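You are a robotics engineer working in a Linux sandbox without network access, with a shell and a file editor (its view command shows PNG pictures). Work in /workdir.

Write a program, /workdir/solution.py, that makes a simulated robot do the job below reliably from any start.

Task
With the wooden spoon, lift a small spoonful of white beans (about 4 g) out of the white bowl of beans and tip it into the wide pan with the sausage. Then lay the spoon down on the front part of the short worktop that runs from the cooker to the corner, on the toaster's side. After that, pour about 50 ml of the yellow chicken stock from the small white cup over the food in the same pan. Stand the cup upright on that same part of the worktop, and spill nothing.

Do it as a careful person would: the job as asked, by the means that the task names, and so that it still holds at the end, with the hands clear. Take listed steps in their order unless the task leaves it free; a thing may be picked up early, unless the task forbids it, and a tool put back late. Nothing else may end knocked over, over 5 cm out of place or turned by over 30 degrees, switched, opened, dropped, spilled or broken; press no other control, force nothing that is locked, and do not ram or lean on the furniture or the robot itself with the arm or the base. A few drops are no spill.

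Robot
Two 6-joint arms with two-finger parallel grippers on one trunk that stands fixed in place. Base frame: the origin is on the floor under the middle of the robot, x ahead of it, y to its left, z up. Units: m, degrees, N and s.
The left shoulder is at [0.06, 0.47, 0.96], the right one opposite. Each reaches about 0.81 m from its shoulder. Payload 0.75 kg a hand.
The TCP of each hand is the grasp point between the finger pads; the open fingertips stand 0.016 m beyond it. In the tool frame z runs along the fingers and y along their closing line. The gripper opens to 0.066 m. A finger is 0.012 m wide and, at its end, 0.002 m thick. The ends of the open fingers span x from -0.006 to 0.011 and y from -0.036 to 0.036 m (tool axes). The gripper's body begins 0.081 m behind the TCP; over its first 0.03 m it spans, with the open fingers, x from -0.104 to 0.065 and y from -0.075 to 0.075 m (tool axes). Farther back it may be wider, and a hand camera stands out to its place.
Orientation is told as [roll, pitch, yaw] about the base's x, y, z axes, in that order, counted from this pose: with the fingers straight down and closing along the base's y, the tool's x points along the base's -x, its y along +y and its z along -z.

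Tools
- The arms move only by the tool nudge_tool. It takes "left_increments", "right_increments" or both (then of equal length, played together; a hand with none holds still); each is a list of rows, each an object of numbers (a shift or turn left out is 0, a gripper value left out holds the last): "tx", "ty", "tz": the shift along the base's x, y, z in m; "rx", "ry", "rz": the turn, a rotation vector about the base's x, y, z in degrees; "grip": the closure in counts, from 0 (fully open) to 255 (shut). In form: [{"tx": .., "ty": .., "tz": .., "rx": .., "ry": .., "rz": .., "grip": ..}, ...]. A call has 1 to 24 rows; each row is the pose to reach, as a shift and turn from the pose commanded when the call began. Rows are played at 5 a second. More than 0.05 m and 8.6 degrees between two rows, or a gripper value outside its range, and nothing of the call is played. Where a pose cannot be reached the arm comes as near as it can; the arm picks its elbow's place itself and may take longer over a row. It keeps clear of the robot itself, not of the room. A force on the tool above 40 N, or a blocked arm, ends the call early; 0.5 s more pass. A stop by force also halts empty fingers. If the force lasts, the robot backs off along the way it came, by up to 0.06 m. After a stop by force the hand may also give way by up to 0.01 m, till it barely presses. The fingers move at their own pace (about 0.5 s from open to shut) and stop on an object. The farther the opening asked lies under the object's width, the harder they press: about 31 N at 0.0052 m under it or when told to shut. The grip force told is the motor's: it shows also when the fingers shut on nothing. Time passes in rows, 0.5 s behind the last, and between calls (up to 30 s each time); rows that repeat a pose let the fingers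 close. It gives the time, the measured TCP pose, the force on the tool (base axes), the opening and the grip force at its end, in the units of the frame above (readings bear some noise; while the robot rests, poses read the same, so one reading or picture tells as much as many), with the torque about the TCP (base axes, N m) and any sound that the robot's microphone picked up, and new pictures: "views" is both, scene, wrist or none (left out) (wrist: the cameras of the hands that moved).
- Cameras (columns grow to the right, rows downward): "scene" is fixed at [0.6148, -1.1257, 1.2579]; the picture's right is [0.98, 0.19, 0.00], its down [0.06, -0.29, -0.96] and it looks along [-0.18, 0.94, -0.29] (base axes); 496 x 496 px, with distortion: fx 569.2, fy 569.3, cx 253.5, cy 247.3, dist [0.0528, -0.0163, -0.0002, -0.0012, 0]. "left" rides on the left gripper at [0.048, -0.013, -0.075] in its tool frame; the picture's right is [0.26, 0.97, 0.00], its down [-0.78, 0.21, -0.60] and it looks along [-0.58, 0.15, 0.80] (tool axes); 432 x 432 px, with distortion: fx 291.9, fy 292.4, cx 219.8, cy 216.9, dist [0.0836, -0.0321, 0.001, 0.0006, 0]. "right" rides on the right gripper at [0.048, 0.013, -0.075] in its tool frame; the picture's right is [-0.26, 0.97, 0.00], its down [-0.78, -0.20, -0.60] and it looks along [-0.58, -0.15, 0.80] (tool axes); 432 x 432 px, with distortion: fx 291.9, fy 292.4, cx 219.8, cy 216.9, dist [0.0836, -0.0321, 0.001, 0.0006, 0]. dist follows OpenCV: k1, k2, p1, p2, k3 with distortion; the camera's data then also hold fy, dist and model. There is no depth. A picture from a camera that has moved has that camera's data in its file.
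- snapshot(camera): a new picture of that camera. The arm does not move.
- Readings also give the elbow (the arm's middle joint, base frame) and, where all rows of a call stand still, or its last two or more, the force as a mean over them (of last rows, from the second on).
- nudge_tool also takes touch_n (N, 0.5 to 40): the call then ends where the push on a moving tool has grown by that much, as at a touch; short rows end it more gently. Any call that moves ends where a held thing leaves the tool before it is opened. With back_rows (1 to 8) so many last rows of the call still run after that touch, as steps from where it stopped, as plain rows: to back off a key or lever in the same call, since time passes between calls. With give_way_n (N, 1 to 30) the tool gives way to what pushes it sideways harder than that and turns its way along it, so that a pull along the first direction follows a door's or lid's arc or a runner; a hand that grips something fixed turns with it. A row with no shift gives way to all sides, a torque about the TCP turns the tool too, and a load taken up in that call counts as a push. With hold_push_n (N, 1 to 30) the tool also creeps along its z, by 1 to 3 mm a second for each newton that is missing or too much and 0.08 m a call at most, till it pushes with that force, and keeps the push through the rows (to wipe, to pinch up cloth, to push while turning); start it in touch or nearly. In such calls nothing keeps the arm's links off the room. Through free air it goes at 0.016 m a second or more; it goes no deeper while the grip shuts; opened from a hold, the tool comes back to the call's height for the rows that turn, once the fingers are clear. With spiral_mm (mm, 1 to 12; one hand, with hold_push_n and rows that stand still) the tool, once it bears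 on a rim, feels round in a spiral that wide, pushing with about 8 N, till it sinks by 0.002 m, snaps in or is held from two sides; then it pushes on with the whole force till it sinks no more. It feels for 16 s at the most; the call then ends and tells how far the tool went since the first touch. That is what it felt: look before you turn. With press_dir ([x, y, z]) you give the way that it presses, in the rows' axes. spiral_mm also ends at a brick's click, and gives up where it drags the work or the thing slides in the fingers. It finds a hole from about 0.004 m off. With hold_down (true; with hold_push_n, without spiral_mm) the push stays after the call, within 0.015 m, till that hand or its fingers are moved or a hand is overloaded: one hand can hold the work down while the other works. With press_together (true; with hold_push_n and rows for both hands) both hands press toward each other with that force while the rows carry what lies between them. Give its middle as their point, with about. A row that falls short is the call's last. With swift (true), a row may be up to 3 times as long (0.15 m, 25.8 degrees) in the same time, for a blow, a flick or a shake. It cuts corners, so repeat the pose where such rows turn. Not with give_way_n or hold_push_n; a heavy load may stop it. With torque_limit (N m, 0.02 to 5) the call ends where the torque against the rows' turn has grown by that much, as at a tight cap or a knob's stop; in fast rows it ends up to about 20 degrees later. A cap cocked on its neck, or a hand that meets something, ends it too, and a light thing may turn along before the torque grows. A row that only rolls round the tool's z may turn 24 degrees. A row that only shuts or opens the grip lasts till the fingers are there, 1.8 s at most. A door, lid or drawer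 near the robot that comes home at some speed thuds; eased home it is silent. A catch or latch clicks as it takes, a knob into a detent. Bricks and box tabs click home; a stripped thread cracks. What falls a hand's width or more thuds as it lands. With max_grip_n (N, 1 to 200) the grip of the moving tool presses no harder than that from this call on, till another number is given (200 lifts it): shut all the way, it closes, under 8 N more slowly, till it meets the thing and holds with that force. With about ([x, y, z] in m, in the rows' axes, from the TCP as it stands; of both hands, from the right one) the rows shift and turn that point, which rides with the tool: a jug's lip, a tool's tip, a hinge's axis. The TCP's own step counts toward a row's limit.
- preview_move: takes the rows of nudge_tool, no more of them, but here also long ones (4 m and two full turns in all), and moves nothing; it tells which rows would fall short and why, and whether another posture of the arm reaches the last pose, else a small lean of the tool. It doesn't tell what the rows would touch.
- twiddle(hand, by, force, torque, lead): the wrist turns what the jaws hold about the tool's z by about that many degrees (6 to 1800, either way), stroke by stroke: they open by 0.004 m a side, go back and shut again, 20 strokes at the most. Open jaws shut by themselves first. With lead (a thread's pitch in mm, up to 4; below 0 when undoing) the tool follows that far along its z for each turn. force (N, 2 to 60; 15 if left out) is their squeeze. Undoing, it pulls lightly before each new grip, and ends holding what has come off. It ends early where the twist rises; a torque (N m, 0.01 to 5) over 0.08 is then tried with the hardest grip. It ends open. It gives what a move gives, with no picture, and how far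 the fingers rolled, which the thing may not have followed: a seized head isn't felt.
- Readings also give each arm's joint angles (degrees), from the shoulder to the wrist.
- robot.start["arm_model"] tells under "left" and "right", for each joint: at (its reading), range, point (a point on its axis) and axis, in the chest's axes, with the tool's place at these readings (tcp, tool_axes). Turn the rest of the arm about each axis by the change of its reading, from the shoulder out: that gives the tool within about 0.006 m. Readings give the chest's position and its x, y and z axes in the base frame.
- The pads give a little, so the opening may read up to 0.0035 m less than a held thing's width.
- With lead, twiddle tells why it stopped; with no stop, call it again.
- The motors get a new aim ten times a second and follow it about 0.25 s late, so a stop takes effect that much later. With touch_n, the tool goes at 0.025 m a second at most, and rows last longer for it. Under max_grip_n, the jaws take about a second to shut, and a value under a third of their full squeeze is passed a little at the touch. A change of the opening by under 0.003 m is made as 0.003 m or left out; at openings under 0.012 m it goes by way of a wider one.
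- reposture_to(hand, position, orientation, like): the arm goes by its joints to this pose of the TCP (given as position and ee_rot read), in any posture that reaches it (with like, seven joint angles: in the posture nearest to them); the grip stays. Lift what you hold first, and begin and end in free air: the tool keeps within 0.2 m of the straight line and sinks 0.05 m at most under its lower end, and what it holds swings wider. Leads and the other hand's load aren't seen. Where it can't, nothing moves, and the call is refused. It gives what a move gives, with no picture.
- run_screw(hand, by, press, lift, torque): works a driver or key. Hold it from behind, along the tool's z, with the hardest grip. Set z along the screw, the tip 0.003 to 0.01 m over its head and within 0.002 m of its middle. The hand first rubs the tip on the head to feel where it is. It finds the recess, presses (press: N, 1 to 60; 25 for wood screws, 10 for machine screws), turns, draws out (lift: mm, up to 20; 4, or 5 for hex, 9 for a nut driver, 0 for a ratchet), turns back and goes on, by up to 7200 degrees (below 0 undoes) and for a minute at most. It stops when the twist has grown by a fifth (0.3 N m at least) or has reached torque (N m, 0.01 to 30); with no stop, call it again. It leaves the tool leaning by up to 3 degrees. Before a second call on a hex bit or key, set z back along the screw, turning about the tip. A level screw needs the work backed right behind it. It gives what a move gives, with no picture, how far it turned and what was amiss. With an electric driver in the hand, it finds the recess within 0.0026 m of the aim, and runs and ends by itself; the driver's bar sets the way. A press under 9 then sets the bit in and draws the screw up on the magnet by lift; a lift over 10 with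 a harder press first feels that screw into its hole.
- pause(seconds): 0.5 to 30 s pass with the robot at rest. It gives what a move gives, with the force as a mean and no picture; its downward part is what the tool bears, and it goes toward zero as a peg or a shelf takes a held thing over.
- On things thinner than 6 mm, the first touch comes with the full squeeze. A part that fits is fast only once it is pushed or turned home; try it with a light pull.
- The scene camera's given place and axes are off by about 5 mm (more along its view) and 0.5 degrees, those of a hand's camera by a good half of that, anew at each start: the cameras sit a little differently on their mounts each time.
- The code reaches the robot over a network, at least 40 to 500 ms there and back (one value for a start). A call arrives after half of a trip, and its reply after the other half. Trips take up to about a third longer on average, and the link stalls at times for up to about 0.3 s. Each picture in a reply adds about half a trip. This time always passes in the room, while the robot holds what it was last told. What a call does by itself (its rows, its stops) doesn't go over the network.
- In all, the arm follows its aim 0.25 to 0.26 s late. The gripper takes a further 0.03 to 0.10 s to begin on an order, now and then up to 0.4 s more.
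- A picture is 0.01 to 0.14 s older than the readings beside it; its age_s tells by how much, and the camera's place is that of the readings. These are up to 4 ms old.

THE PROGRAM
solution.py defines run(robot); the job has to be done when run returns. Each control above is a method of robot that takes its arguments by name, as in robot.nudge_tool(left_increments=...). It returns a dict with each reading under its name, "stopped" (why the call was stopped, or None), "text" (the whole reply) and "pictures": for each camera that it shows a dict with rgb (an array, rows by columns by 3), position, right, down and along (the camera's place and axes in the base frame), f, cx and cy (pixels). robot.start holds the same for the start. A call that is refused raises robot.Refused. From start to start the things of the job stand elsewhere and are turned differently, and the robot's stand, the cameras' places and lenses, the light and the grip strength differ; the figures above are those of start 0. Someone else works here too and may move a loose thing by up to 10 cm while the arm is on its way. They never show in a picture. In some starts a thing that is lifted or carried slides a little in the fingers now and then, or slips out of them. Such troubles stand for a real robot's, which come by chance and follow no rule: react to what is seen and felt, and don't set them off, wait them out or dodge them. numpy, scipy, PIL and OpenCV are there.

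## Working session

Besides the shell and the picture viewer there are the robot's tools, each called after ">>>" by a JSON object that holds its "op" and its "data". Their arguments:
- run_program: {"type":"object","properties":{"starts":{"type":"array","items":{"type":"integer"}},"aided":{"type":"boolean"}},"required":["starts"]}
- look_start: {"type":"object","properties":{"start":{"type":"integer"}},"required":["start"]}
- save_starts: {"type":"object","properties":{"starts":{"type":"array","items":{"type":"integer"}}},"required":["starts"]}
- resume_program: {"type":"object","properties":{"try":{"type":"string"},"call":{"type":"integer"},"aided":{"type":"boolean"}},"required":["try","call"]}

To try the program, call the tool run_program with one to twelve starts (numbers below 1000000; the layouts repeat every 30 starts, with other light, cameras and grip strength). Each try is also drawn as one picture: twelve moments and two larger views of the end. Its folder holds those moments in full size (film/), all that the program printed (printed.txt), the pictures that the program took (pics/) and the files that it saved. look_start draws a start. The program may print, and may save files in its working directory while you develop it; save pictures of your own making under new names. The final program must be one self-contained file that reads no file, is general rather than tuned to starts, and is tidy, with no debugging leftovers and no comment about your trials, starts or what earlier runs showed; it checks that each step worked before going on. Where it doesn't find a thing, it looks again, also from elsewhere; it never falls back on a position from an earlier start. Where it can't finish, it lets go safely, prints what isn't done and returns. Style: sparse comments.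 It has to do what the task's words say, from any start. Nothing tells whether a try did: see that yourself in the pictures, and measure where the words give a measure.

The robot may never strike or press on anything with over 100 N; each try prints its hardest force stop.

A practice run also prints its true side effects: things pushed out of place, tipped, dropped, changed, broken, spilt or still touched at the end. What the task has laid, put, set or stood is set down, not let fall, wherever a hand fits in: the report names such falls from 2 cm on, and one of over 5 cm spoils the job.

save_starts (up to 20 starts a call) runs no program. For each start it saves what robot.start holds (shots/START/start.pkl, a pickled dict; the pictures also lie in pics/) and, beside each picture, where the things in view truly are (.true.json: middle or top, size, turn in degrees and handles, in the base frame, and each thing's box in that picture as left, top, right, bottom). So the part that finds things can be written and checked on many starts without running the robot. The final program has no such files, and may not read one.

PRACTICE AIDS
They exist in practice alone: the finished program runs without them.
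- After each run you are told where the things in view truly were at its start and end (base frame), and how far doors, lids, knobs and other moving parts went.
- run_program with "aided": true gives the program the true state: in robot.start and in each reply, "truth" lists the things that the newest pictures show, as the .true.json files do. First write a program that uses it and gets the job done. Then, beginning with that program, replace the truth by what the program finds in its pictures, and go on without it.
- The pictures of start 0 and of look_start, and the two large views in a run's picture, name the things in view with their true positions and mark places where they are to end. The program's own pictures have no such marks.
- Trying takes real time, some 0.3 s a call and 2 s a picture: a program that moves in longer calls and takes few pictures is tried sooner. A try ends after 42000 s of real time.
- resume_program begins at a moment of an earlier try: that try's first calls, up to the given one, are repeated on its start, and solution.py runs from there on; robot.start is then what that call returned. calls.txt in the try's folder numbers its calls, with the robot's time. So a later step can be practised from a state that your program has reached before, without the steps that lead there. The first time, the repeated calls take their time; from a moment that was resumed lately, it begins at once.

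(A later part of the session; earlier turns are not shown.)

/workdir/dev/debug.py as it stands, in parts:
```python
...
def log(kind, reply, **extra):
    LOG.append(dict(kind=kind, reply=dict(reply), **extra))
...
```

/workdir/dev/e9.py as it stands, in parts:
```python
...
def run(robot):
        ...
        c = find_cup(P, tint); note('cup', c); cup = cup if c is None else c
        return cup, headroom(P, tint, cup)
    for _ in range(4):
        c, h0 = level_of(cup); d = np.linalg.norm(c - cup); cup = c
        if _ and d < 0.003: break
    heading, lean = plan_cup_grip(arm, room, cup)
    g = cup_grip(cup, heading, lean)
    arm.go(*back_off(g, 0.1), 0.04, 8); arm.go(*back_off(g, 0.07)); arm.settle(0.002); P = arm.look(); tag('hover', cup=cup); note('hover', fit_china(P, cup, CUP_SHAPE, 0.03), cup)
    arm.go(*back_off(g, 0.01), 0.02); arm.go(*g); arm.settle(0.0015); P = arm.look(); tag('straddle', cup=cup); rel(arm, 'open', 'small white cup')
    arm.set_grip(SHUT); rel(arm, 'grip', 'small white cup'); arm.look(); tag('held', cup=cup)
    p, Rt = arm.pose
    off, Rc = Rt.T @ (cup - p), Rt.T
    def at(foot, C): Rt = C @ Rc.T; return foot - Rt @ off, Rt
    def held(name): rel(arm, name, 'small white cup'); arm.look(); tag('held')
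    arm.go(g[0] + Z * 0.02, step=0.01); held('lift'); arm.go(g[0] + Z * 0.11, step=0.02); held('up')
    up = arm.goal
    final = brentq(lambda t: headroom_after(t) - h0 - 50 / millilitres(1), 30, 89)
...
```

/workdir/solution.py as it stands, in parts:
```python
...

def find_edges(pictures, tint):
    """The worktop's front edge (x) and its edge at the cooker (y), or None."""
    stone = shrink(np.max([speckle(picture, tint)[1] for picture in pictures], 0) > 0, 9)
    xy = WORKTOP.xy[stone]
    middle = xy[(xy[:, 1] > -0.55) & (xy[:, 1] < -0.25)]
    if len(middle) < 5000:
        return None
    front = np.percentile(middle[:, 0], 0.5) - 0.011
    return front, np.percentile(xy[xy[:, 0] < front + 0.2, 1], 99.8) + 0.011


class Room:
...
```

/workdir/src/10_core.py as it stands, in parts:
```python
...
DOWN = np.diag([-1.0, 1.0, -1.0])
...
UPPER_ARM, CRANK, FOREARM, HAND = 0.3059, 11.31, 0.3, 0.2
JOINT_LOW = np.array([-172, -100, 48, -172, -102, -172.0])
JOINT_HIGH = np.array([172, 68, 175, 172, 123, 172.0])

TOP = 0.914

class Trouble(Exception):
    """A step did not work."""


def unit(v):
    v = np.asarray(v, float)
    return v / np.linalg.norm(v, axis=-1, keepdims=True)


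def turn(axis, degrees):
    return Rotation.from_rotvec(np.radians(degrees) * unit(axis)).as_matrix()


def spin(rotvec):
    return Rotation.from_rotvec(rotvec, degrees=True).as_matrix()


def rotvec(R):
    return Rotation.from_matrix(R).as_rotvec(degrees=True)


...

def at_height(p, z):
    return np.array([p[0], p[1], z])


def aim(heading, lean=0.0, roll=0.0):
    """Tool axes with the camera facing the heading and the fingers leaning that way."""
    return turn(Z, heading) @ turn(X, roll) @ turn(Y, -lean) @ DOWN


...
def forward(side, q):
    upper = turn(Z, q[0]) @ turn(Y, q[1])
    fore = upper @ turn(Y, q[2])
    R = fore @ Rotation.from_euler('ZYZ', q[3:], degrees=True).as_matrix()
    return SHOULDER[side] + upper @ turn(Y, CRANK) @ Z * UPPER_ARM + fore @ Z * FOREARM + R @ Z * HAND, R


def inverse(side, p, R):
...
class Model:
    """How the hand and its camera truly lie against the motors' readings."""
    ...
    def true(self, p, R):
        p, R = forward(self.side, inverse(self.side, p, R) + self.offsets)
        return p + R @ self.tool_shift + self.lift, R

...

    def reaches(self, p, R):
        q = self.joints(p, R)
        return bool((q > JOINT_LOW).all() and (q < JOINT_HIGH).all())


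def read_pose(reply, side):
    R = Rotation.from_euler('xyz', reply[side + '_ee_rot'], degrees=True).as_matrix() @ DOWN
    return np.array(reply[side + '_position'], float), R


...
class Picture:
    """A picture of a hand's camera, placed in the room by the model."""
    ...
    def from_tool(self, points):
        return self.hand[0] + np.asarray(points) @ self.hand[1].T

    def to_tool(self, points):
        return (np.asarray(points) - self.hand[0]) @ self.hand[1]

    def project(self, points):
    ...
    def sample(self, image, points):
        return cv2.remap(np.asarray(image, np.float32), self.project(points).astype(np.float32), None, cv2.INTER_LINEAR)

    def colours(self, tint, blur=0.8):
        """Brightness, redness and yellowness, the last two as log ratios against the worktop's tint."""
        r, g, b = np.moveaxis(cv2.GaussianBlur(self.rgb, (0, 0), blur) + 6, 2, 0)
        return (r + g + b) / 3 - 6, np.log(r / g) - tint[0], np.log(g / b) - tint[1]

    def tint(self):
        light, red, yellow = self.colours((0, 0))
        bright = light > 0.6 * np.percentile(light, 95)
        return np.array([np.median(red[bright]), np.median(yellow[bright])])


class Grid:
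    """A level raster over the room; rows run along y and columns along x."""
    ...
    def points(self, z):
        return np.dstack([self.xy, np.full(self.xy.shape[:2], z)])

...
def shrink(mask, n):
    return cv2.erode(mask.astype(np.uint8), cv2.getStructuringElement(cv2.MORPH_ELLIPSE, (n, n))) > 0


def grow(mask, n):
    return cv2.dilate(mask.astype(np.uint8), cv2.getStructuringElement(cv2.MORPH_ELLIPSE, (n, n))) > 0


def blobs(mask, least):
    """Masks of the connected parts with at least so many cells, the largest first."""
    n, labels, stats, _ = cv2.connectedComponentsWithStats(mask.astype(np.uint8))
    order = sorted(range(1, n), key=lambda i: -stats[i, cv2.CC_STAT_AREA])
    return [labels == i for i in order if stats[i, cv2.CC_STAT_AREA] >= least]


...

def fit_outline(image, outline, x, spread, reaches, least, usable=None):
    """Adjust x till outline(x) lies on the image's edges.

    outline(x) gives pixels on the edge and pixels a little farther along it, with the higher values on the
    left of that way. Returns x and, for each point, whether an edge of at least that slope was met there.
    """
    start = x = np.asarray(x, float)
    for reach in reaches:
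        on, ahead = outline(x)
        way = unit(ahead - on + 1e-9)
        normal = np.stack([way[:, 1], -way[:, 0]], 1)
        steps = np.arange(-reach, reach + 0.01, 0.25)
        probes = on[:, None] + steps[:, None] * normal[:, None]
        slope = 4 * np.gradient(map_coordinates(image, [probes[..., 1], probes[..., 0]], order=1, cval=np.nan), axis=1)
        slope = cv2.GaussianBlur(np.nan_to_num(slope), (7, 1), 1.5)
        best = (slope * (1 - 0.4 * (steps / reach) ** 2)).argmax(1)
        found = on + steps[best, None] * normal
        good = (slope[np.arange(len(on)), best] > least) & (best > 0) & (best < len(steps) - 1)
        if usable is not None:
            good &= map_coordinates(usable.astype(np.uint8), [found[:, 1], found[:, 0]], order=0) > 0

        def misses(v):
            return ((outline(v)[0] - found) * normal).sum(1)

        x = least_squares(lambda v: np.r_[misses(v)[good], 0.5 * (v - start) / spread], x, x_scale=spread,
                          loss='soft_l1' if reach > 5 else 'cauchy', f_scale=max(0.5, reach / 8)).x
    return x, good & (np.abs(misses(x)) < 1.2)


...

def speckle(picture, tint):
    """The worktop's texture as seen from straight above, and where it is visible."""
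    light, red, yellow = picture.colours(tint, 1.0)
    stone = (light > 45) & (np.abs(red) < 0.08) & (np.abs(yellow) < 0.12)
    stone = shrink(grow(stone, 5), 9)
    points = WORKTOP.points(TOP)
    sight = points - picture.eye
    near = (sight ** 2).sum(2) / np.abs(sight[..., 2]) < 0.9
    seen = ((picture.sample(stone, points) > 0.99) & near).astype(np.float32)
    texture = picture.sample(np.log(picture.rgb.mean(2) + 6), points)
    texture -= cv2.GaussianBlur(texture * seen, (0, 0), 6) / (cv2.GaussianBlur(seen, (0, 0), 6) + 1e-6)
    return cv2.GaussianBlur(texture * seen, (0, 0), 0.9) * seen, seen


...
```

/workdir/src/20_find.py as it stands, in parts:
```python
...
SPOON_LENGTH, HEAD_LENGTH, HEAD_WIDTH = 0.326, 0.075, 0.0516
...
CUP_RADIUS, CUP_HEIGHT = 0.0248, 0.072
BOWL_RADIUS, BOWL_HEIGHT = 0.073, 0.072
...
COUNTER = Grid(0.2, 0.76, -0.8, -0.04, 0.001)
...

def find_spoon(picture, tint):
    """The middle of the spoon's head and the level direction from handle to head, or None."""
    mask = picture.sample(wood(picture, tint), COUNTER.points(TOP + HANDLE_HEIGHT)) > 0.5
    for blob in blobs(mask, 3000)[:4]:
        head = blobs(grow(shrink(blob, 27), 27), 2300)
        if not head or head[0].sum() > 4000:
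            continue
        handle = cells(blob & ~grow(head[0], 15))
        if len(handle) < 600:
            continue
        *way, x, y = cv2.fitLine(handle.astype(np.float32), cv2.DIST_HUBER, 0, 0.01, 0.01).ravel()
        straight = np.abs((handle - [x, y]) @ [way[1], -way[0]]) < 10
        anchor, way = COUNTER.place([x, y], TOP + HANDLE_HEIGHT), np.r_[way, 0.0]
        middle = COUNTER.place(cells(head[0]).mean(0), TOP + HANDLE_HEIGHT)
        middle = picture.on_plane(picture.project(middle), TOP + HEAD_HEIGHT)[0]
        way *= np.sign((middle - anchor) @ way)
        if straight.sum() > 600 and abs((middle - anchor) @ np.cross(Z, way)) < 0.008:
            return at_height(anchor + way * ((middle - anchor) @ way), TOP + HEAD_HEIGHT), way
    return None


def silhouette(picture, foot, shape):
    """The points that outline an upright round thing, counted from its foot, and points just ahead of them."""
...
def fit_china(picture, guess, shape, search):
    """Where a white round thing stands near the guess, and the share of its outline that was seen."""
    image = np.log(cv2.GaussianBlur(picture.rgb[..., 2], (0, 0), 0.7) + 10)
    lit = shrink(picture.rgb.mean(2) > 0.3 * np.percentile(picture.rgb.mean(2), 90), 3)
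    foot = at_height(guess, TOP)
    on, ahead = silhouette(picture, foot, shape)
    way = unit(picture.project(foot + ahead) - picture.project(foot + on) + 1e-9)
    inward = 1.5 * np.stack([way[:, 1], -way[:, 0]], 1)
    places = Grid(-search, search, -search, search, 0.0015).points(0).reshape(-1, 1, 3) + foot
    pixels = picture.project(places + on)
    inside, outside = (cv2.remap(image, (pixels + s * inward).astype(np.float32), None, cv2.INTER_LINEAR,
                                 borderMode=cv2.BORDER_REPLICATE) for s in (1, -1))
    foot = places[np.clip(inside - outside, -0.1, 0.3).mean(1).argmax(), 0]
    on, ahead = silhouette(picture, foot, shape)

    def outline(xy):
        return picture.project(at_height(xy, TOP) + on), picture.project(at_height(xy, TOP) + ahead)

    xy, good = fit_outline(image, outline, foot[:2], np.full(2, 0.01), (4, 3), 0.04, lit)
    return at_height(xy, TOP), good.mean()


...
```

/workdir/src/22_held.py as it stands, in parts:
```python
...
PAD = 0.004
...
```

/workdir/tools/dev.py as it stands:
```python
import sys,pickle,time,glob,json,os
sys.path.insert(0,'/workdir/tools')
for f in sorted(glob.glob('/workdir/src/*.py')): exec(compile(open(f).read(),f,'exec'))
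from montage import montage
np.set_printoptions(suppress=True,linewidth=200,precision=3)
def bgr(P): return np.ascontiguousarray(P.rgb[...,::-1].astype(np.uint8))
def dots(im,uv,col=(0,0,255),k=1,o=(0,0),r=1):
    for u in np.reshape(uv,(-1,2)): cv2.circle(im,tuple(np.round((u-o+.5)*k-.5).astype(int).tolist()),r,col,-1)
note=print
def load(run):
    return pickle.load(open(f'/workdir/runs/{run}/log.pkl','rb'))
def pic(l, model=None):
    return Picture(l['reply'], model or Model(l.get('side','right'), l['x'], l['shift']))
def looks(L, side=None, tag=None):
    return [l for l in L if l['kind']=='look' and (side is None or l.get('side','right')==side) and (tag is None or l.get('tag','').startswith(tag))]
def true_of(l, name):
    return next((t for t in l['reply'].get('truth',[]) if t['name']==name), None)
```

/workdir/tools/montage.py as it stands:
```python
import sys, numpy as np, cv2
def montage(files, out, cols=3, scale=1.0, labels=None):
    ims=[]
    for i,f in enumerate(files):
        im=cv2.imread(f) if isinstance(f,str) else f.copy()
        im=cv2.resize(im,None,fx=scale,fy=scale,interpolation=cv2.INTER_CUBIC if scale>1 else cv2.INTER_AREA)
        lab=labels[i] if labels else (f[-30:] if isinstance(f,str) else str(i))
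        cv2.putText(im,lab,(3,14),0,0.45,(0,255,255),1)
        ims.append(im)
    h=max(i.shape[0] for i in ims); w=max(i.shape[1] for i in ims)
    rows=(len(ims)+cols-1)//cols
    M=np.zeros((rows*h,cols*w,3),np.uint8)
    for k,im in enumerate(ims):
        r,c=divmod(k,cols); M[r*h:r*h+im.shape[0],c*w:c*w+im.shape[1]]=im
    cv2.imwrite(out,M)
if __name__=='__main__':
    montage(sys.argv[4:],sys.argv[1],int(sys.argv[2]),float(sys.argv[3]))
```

View /workdir/view/a.png

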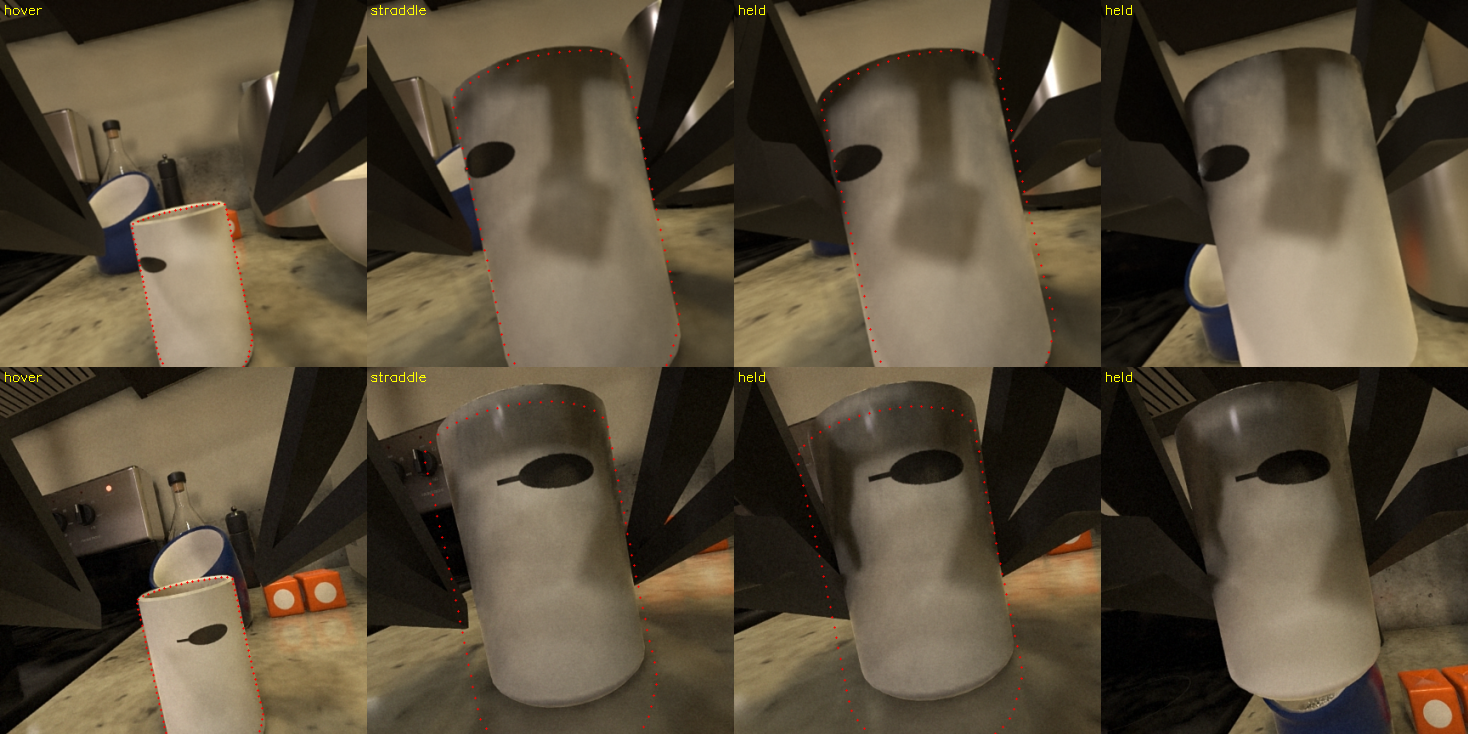

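```bash
cd /workdir && python3 - <<'E'
import re
s=open('src/10_core.py').read()
s=s.replace("JOINT_LOW = np.array([-172, -100, 48, -172, -102, -172.0])\nJOINT_HIGH = np.array([172, 68, 175, 172, 123, 172.0])",
"# Narrower than the joints' ranges: a stretched elbow reads false forces and a straight wrist flips.\nJOINT_LOW = np.array([-172, -100, 48, -120, 16, -168.0])\nJOINT_HIGH = np.array([172, 68, 170, 120, 122, 168.0])")
s=s.replace('''def turn(axis, degrees):
    return Rotation.from_rotvec(np.radians(degrees) * unit(axis)).as_matrix()


def spin(rotvec):
    return Rotation.from_rotvec(rotvec, degrees=True).as_matrix()
''','''def spin(rotvec):
    return cv2.Rodrigues(np.radians(np.asarray(rotvec, float)))[0]


def turn(axis, degrees):
    return spin(degrees * np.asarray(axis))
''')
s=s.replace('''class Trouble(Exception):
    """A step did not work."""
''','''class Trouble(Exception):
    """A step did not work."""


class Lost(Trouble):
    """The held thing left the fingers."""
''')
s=s.replace('''    def reaches(self, p, R):
        q = self.joints(p, R)
        return bool((q > JOINT_LOW).all() and (q < JOINT_HIGH).all())
''','''    def reaches(self, *poses, spare=2.0):
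        joints = (self.joints(*pose) for pose in poses)
        return all((q > JOINT_LOW + spare).all() and (q < JOINT_HIGH - spare).all() for q in joints)
''')
open('src/10_core.py','w').write(s)
E
grep -n "turn(" src/*.py | grep -v "turn([XYZ]," | grep -v return.*spin | grep -v "def turn" | grep -v "return(" | head
cat > src/26_room.py <<'E'


# ---------------------------------------------------------------- keeping clear

PAN_RADIUS, PAN_RIM, FOOD_TOP = 0.157, 0.99, 0.944


def box(xs, ys, zs):
    return np.stack(np.meshgrid(xs, ys, zs), -1).reshape(-1, 3)


BODY = np.vstack([box((-0.027, 0.027), np.linspace(-0.077, 0.077, 9), (-0.081, -0.111)),
                  box((-0.11, -0.06), (-0.025, 0.025), (-0.1, -0.155)),
                  box((0.035, 0.067), (-0.005, 0.033), (-0.07, -0.11)),
                  box((-0.03, 0.03), (-0.03, 0.03), np.linspace(-0.13, -0.23, 5))])


def hand_shape(opening):
    """Points that wrap the hand, in the tool frame."""
    return np.vstack([BODY] + [box((-0.006 - 0.15 * back, 0.011 + 0.1 * back),
                                   np.array([-1, 1]) * (opening / 2 + 0.003 + 0.3 * back), 0.016 - back)
                               for back in np.linspace(0, 0.09, 7)])


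def placed(pose, points):
    return pose[0] + points @ pose[1].T


class Room:
    """The worktop's edges, and where things were last seen."""

    def __init__(self, front, side):
        self.front, self.side = front, side
        self.bowl = self.cup = self.spoon = self.pan = None

    def solids(self, points):
        """For each thing: its name, how far the points lie beside it, and its height."""
        x, y, _ = points.T
        yield 'back', np.maximum(self.front + 0.275 - x, y - self.side + 0.04), 1.11
        if self.bowl is not None:
            yield 'bowl', apart(points, self.bowl) - BOWL_RADIUS, TOP + BOWL_HEIGHT
        if self.cup is not None:
            yield 'cup', apart(points, self.cup) - CUP_RADIUS, TOP + CUP_HEIGHT
        if self.spoon is not None:
            head, way = self.spoon
            along = np.clip((points - head) @ way, HEAD_LENGTH / 2 - SPOON_LENGTH, 0.012)
            half = np.where(along > -0.02, HEAD_WIDTH / 2, 0.007)
            yield 'spoon', apart(points, head + along[:, None] * way) - half, TOP + 0.015
        if self.pan is not None:
            r = apart(points, self.pan)
            sector = 0.82 * np.abs(y - self.pan[1]) - 0.57 * np.abs(x - self.pan[0])
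            yield 'pan', r - PAN_RADIUS, FOOD_TOP
            yield 'pan', np.abs(r - PAN_RADIUS + 0.003) - 0.008, PAN_RIM
            yield 'pan', np.max([PAN_RADIUS - r, r - 0.47, sector], 0), np.interp(r, (0.16, 0.3), (0.995, 1.02))

    def sunk(self, points, margin, skip=()):
        """How far the points have to rise to stay the margin clear of all things but those named."""
        return max((height + margin - points[:, 2])[beside < margin].max(initial=-1.0)
                   for name, beside, height in self.solids(points) if name not in skip)
E
cat > src/30_arm.py <<'E'


# ---------------------------------------------------------------- moving

OPEN, SHUT = 0, 255
FRICTION = np.array([0.15, 0.85, 0.45, 0.2, 0.2, 0.1])


def between(a, b, step=0.03, degrees=6.0):
    """Poses on the straight way from a to b, without a."""
    shift, w = b[0] - a[0], rotvec(b[1] @ a[1].T)
    n = int(np.ceil(max(1, np.linalg.norm(shift) / step, np.linalg.norm(w) / degrees)))
    return [(a[0] + shift * k / n, spin(w * k / n) @ a[1]) for k in range(1, n + 1)]


def raised(pose, by):
    return pose[0] + Z * by, pose[1]


def backed(pose, by):
    return pose[0] - pose[1][:, 2] * by, pose[1]


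class Arm:
    """An arm, moved in true poses."""

    def __init__(self, robot, side):
        self.robot, self.side, self.reply, self.model = robot, side, robot.start, Model(side)
        self.lead, self.trim = np.zeros(6), np.zeros(6)
        self.start_anew()

    def start_anew(self):
        self.order = self.read
        self.aimed = inverse(self.side, *self.order)

    @property
    def read(self):
        return read_pose(self.reply, self.side)

    @property
    def pose(self):
        return self.model.true(*self.read)

    @property
    def goal(self):
        return self.model.true(*forward(self.side, self.aimed))

    @property
    def width(self):
        return self.reply[self.side + '_width']

    def follow(self, poses, grip=None, free=True):
        """Play the poses as rows, leading the joints by their friction and sag."""
        if not self.model.reaches(*poses, spare=-4):
            raise Trouble('a pose is out of reach')
        orders, last = [], self.order
        for pose in poses:
            q = self.model.joints(*pose)
            self.lead = np.clip(self.lead + 2 * (q - self.aimed), -FRICTION, FRICTION)
            self.aimed = q
            orders += between(last, forward(self.side, q + self.lead + self.trim), 0.048, 8.4)
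            last = orders[-1]
        for first in range(0, len(orders), 24):
            part = orders[first:first + 24]
            rows = [dict(zip(('tx', 'ty', 'tz', 'rx', 'ry', 'rz'),
                             np.r_[p - self.order[0], rotvec(R @ self.order[1].T)].tolist())) for p, R in part]
            if grip is not None:
                rows[0]['grip'] = grip
            self.reply = self.robot.nudge_tool(**{self.side + '_increments': rows})
            self.order = part[-1]
            log('move', self.reply, side=self.side, aimed=self.aimed, order=self.order, x=self.model.x, shift=self.model.camera_shift)  #D
            stopped = self.reply['stopped'] or ('out of reach' in self.reply['text'] and 'the arm fell short')
            if stopped:
                note('stopped:', self.reply['stopped'], [s for s in self.reply['text'].split('\n') if 'reach' in s])  #D
                self.start_anew()
                raise (Lost if 'left the tool' in stopped else Trouble)(stopped)
        if free:
            self.trim = np.clip(self.trim + 0.7 * (self.aimed - inverse(self.side, *self.read)), -3, 3)
        note('   err', np.round((self.pose[0] - self.goal[0]) * 1000, 1), np.round(rotvec(self.pose[1] @ self.goal[1].T), 1), self.reply[self.side + '_wrist_force'], self.width)  #D

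    def go(self, *poses, step=0.03, degrees=6.0, **options):
        """Move through the poses in straight lines."""
        poses = [self.goal, *poses]
        self.follow([p for a, b in zip(poses, poses[1:]) for p in between(a, b, step, degrees)], **options)

    def swing(self, pose, **options):
        """Move to the pose joint by joint, well above everything."""
        start, end = self.aimed, self.model.joints(*pose)
        n = max(len(between(self.goal, pose, 0.036, 7.0)), int(np.abs(end - start).max() / 7))
        self.follow([self.model.true(*forward(self.side, q)) for q in np.linspace(start, end, n + 1)[1:]], **options)

    def settle(self, within=0.001, tries=4):
        """Trim the order till the readings show the hand at its goal."""
        for _ in range(tries):
            (p, R), goal = self.pose, self.goal
            if np.linalg.norm(p - goal[0]) < within and np.linalg.norm(rotvec(R @ goal[1].T)) < 600 * within:
                break
            self.follow([goal])

    def set_grip(self, counts):
        self.follow([self.goal] * 3, grip=counts, free=False)
        return self.width

    def gaze(self, target, heading, distance, lean=0):
        """The nearest pose in reach that shows the target between the open fingers."""
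        eye = np.array([0.05, 0.013 if self.side == 'right' else -0.013, -0.073])
        sight = eye + unit([-0.45, -7.7 * eye[1], 1]) * distance
        for R in (aim(heading, lean + more) for more in range(0, 75, 3)):
            if self.model.reaches((target - R @ sight, R)):
                return target - R @ sight, R
        raise Trouble('no view of the place is in reach')

    def look(self):
        shot = self.robot.snapshot(camera=self.side)
        log('look', {**self.reply, **shot}, side=self.side, x=self.model.x, shift=self.model.camera_shift)  #D
        return Picture({**self.reply, 'pictures': shot['pictures']}, self.model)
E
python3 - <<'E'
s=open('/workdir/src/10_core.py').read()
s=s.replace('''def at_height(p, z):''','''def apart(a, b):
    return np.linalg.norm((a - b)[..., :2], axis=-1)


def at_height(p, z):''')
s=s.replace('''def speckle(picture, tint):
    """The worktop's texture as seen from straight above, and where it is visible."""
    light, red, yellow = picture.colours(tint, 1.0)
    stone = (light > 45) & (np.abs(red) < 0.08) & (np.abs(yellow) < 0.12)
    stone = shrink(grow(stone, 5), 9)
    points''','''def stone(picture, tint):
    light, red, yellow = picture.colours(tint, 1.0)
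    return shrink(grow((light > 45) & (np.abs(red) < 0.08) & (np.abs(yellow) < 0.12), 5), 9)


def speckle(picture, tint):
    """The worktop's texture as seen from straight above, and where it is visible."""
    points''').replace("picture.sample(stone, points)","picture.sample(stone(picture, tint), points)")
open('/workdir/src/10_core.py','w').write(s)
s=open('/workdir/src/20_find.py').read()
s=s.replace('''def find_spoon(picture, tint):''','''def find_edges(pictures, tint):
    """The worktop's front edge (x) and its edge at the cooker (y), or None."""
    seen = np.max([picture.sample(stone(picture, tint), COUNTER.points(TOP)) for picture in pictures], 0) > 0.9
    for top in blobs(shrink(seen, 21), 20000)[:1]:
        x, y = COUNTER.xy[top].T
        front = np.percentile(x[(y > -0.55) & (y < -0.25)], 0.5) - 0.013
        return front, np.percentile(y[x < front + 0.2], 99.5) + 0.013
    return None


def find_spoon(picture, tint):''')
open('/workdir/src/20_find.py','w').write(s)
E
python3 - <<'E'
exec(open('/workdir/tools/dev.py').read())
for r in ['013_start0','013_start1','013_start2','013_start4']:
    L=load(r); ls=looks(L,'right','survey')+looks(L,'right','edge')
    last=[l for l in L if 'x' in l and l.get('side','right')=='right'][-1]; M=Model('right',last['x'],last['shift'])
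    ps=[Picture(L[0]['reply'],M)]+[pic(l,M) for l in ls]
    print(r,np.round(find_edges(ps,ps[0].tint()),3))
E
```

```text
013_start0 [ 0.349 -0.144]
013_start1 [ 0.297 -0.131]
013_start2 [ 0.299 -0.134]
013_start4 [ 0.299 -0.196]
```

```bash
cd /workdir && python3 - <<'E'
s=open('src/10_core.py').read()
s=s.replace("def fit_outline(image, outline, x, spread, reaches, least, usable=None):","def fit_outline(image, outline, x, spread, reaches, least, usable=None, signed=True):")
s=s.replace("""        slope = cv2.GaussianBlur(np.nan_to_num(slope), (7, 1), 1.5)
""","""        slope = cv2.GaussianBlur(np.nan_to_num(slope), (7, 1), 1.5)
        slope = slope if signed else np.abs(slope)
""")
s=s.replace('''def fit_outline(''','''def contrast(image, on, ahead, reach):
    """For rows of outline pixels: by how much the image is higher on the left of their way."""
    way = unit(ahead - on + 1e-9)
    inward = reach * np.stack([way[..., 1], -way[..., 0]], -1)
    left, right = (cv2.remap(image, (on + side * inward).astype(np.float32), None, cv2.INTER_LINEAR,
                             borderValue=np.nan) for side in (1, -1))
    return np.nan_to_num(left - right)


def lattice(middle, spans, counts):
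    return middle + np.stack(np.meshgrid(*map(np.linspace, np.negative(spans), spans, counts)), -1).reshape(-1, len(spans))


def fit_outline(''')
open('src/10_core.py','w').write(s)
s=open('src/20_find.py').read()
a=s.index("    way = unit(picture.project(foot + ahead)"); b=s.index("    on, ahead = silhouette(picture, foot, shape)\n\n    def outline")
s=s[:a]+'''    places = Grid(-search, search, -search, search, 0.0015).points(0).reshape(-1, 1, 3) + foot
    edges = contrast(image, picture.project(places + on), picture.project(places + ahead), 1.5)
    foot = places[np.clip(edges, -0.1, 0.3).mean(1).argmax(), 0]
'''+s[b:]
open('src/20_find.py','w').write(s)
E
cat >> src/24_cup.py <<'E'


GRIP_HEIGHT, GRIP_POINT = 0.048, np.array([PAD, 0, -0.016])


def hold_pose(hold):
    """The cup's foot and axes in the tool frame, from its shift on the pads, the hand's lean and its roll."""
    hold = np.asarray(hold, float)
    R = DOWN @ Rotation.from_euler('YX', hold[..., 3:] * [1, -1], degrees=True).as_matrix()
    return GRIP_POINT + np.einsum('...ij,...j->...i', R, hold[..., :3] - Z * GRIP_HEIGHT), R


def cup_outline(picture, holds):
    """For each hold: pixels on the cup's sides, rim and foot, and pixels just ahead of them."""
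    foot, R = hold_pose(holds)
    eye = np.einsum('ni,nij->nj', picture.to_tool(picture.eye) - foot, R)
    s = np.linspace(-0.9, 0.9, 20) + np.array([[0], [0.01]])
    side, one = np.interp(s, (-1, 1), (0.008, 0.071)), np.ones_like(s)
    height = np.hstack([side, 0.0715 * one, side, 0.004 * one])[:, None]
    angle = (np.arctan2(eye[:, 1:2], eye[:, :1])
             + np.hstack([one, s, -one, s])[:, None] * np.arccos(CUP_RADIUS / np.hypot(eye[:, :1], eye[:, 1:2])))
    radius = np.interp(height, (0.004, 0.008, 0.07), (0.0228, 0.024, CUP_RADIUS))
    points = np.stack([radius * np.cos(angle), radius * np.sin(angle), height + 0 * angle], -1)
    return picture.project(picture.from_tool(np.einsum('nij,anpj->anpi', R, points) + foot[:, None]))


def fit_hold(picture, guess):
    """How the cup sits in the fingers, and the share of its outline that was seen."""
    hold = np.r_[guess[0], 0, guess[2:4], 0]
    for blur, spans, counts in ((2.5, (0.012, 0.001, 0.012, 16, 0), (13, 3, 21, 13, 1)),
                                (1.2, (0.002, 0.0008, 0.001, 3, 1.5), (7, 5, 5, 7, 5))):
        image = np.log(cv2.GaussianBlur(picture.rgb[..., 1:].mean(2), (0, 0), blur) + 15)
        holds = lattice(hold, spans, counts)
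        hold = holds[np.minimum(np.abs(contrast(image, *cup_outline(picture, holds), 1.6 * blur)), 0.25).sum(1).argmax()]
    hold, good = fit_outline(image, lambda v: cup_outline(picture, v[None])[:, 0], hold,
                             np.array([0.002, 0.001, 0.002, 3, 1.5]), (4, 3), 0.012, signed=False)
    return hold, good.mean()
E
python3 - <<'E'
exec(open('/workdir/tools/dev.py').read())
print(np.abs(hold_pose([0,0,0,40,5])[1]-aim(0,40,5).T).max())
ims=[];lab=[]
for r in ['013_start0','013_start2','013_start4','011_start4']:
    L=load(r)
    for l in looks(L,'right','held')[:3]:
        P=pic(l); t=time.time(); h,g=fit_hold(P,[0,0,0,55 if r[2]=='3' else 45,0]); 
        f,R=hold_pose(h); c=P.from_tool(f+R[:,2]*0.036); ax=P.hand[1]@R[:,2]
        tr=[x for x in L[:[id(k) for k in L].index(id(l))] if x['kind']=='move' and x['side']=='right'][-1]; tr=true_of(tr,'small white cup')
        print(r,h[:3]*1000,h[3:],'%.2f'%g,'tilt %.1f'%np.degrees(np.arccos(ax[2])),c,tr['centre'],tr['tilt'],'%.1fs'%(time.time()-t))
        im=bgr(P); dots(im,cup_outline(P,h[None])[0]); ims.append(im[::-1,::-1].copy())
montage(ims[::1],'/workdir/view/a.png',6,0.6)
E
```

```text
1.1102230246251565e-16
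013_start0 [-3.412  0.243 -2.159] [55.449 -0.106] 0.70 tilt 0.3 [ 0.51  -0.336  0.95 ] [0.509, -0.33, 0.95] 0 0.7s
013_start0 [-3.332  0.007 -1.902] [55.137 -0.587] 0.69 tilt 0.8 [ 0.506 -0.338  0.962] [0.506, -0.333, 0.962] 1 0.5s
013_start0 [-3.708  0.364 -1.818] [55.412 -0.455] 0.69 tilt 1.6 [ 0.504 -0.334  1.056] [0.504, -0.328, 1.055] 1 0.5s
013_start2 [ 4.14   0.377 10.548] [53.752 -1.18 ] 0.75 tilt 1.0 [ 0.493 -0.275  0.957] [0.492, -0.282, 0.95] 0 0.5s
013_start2 [ 3.916  0.304 10.666] [52.662 -0.92 ] 0.72 tilt 3.5 [ 0.493 -0.281  0.976] [0.492, -0.287, 0.969] 2 0.6s
013_start2 [ 3.448  0.641 10.951] [53.156 -0.792] 0.64 tilt 4.1 [ 0.496 -0.27   1.08 ] [0.502, -0.276, 1.08] 6 0.5s
013_start4 [-1.638  0.554  1.533] [56.136 -0.557] 0.71 tilt 1.3 [ 0.501 -0.293  0.951] [0.499, -0.282, 0.95] 0 0.5s
013_start4 [-1.947  0.486  1.732] [55.608 -0.558] 0.70 tilt 1.7 [ 0.497 -0.292  0.958] [0.495, -0.282, 0.956] 1 0.5s
013_start4 [-1.713  0.565  1.879] [55.513 -0.613] 0.74 tilt 1.6 [ 0.498 -0.293  0.96 ] [0.496, -0.283, 0.958] 1 0.5s
011_start4 [ 8.885  0.216 -5.304] [47.734 -0.652] 0.70 tilt 2.7 [ 0.5   -0.293  0.951] [0.499, -0.282, 0.95] 0 0.5s
011_start4 [ 8.623  0.097 -5.72 ] [46.459 -0.723] 0.78 tilt 2.0 [ 0.499 -0.295  1.068] [0.498, -0.283, 1.068] 0 0.5s
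011_start4 [ 8.711  0.045 -5.815] [47.313 -1.383] 0.66 tilt 2.3 [0.394 0.014 1.049] [0.388, 0.024, 1.047] 1 0.5s
```

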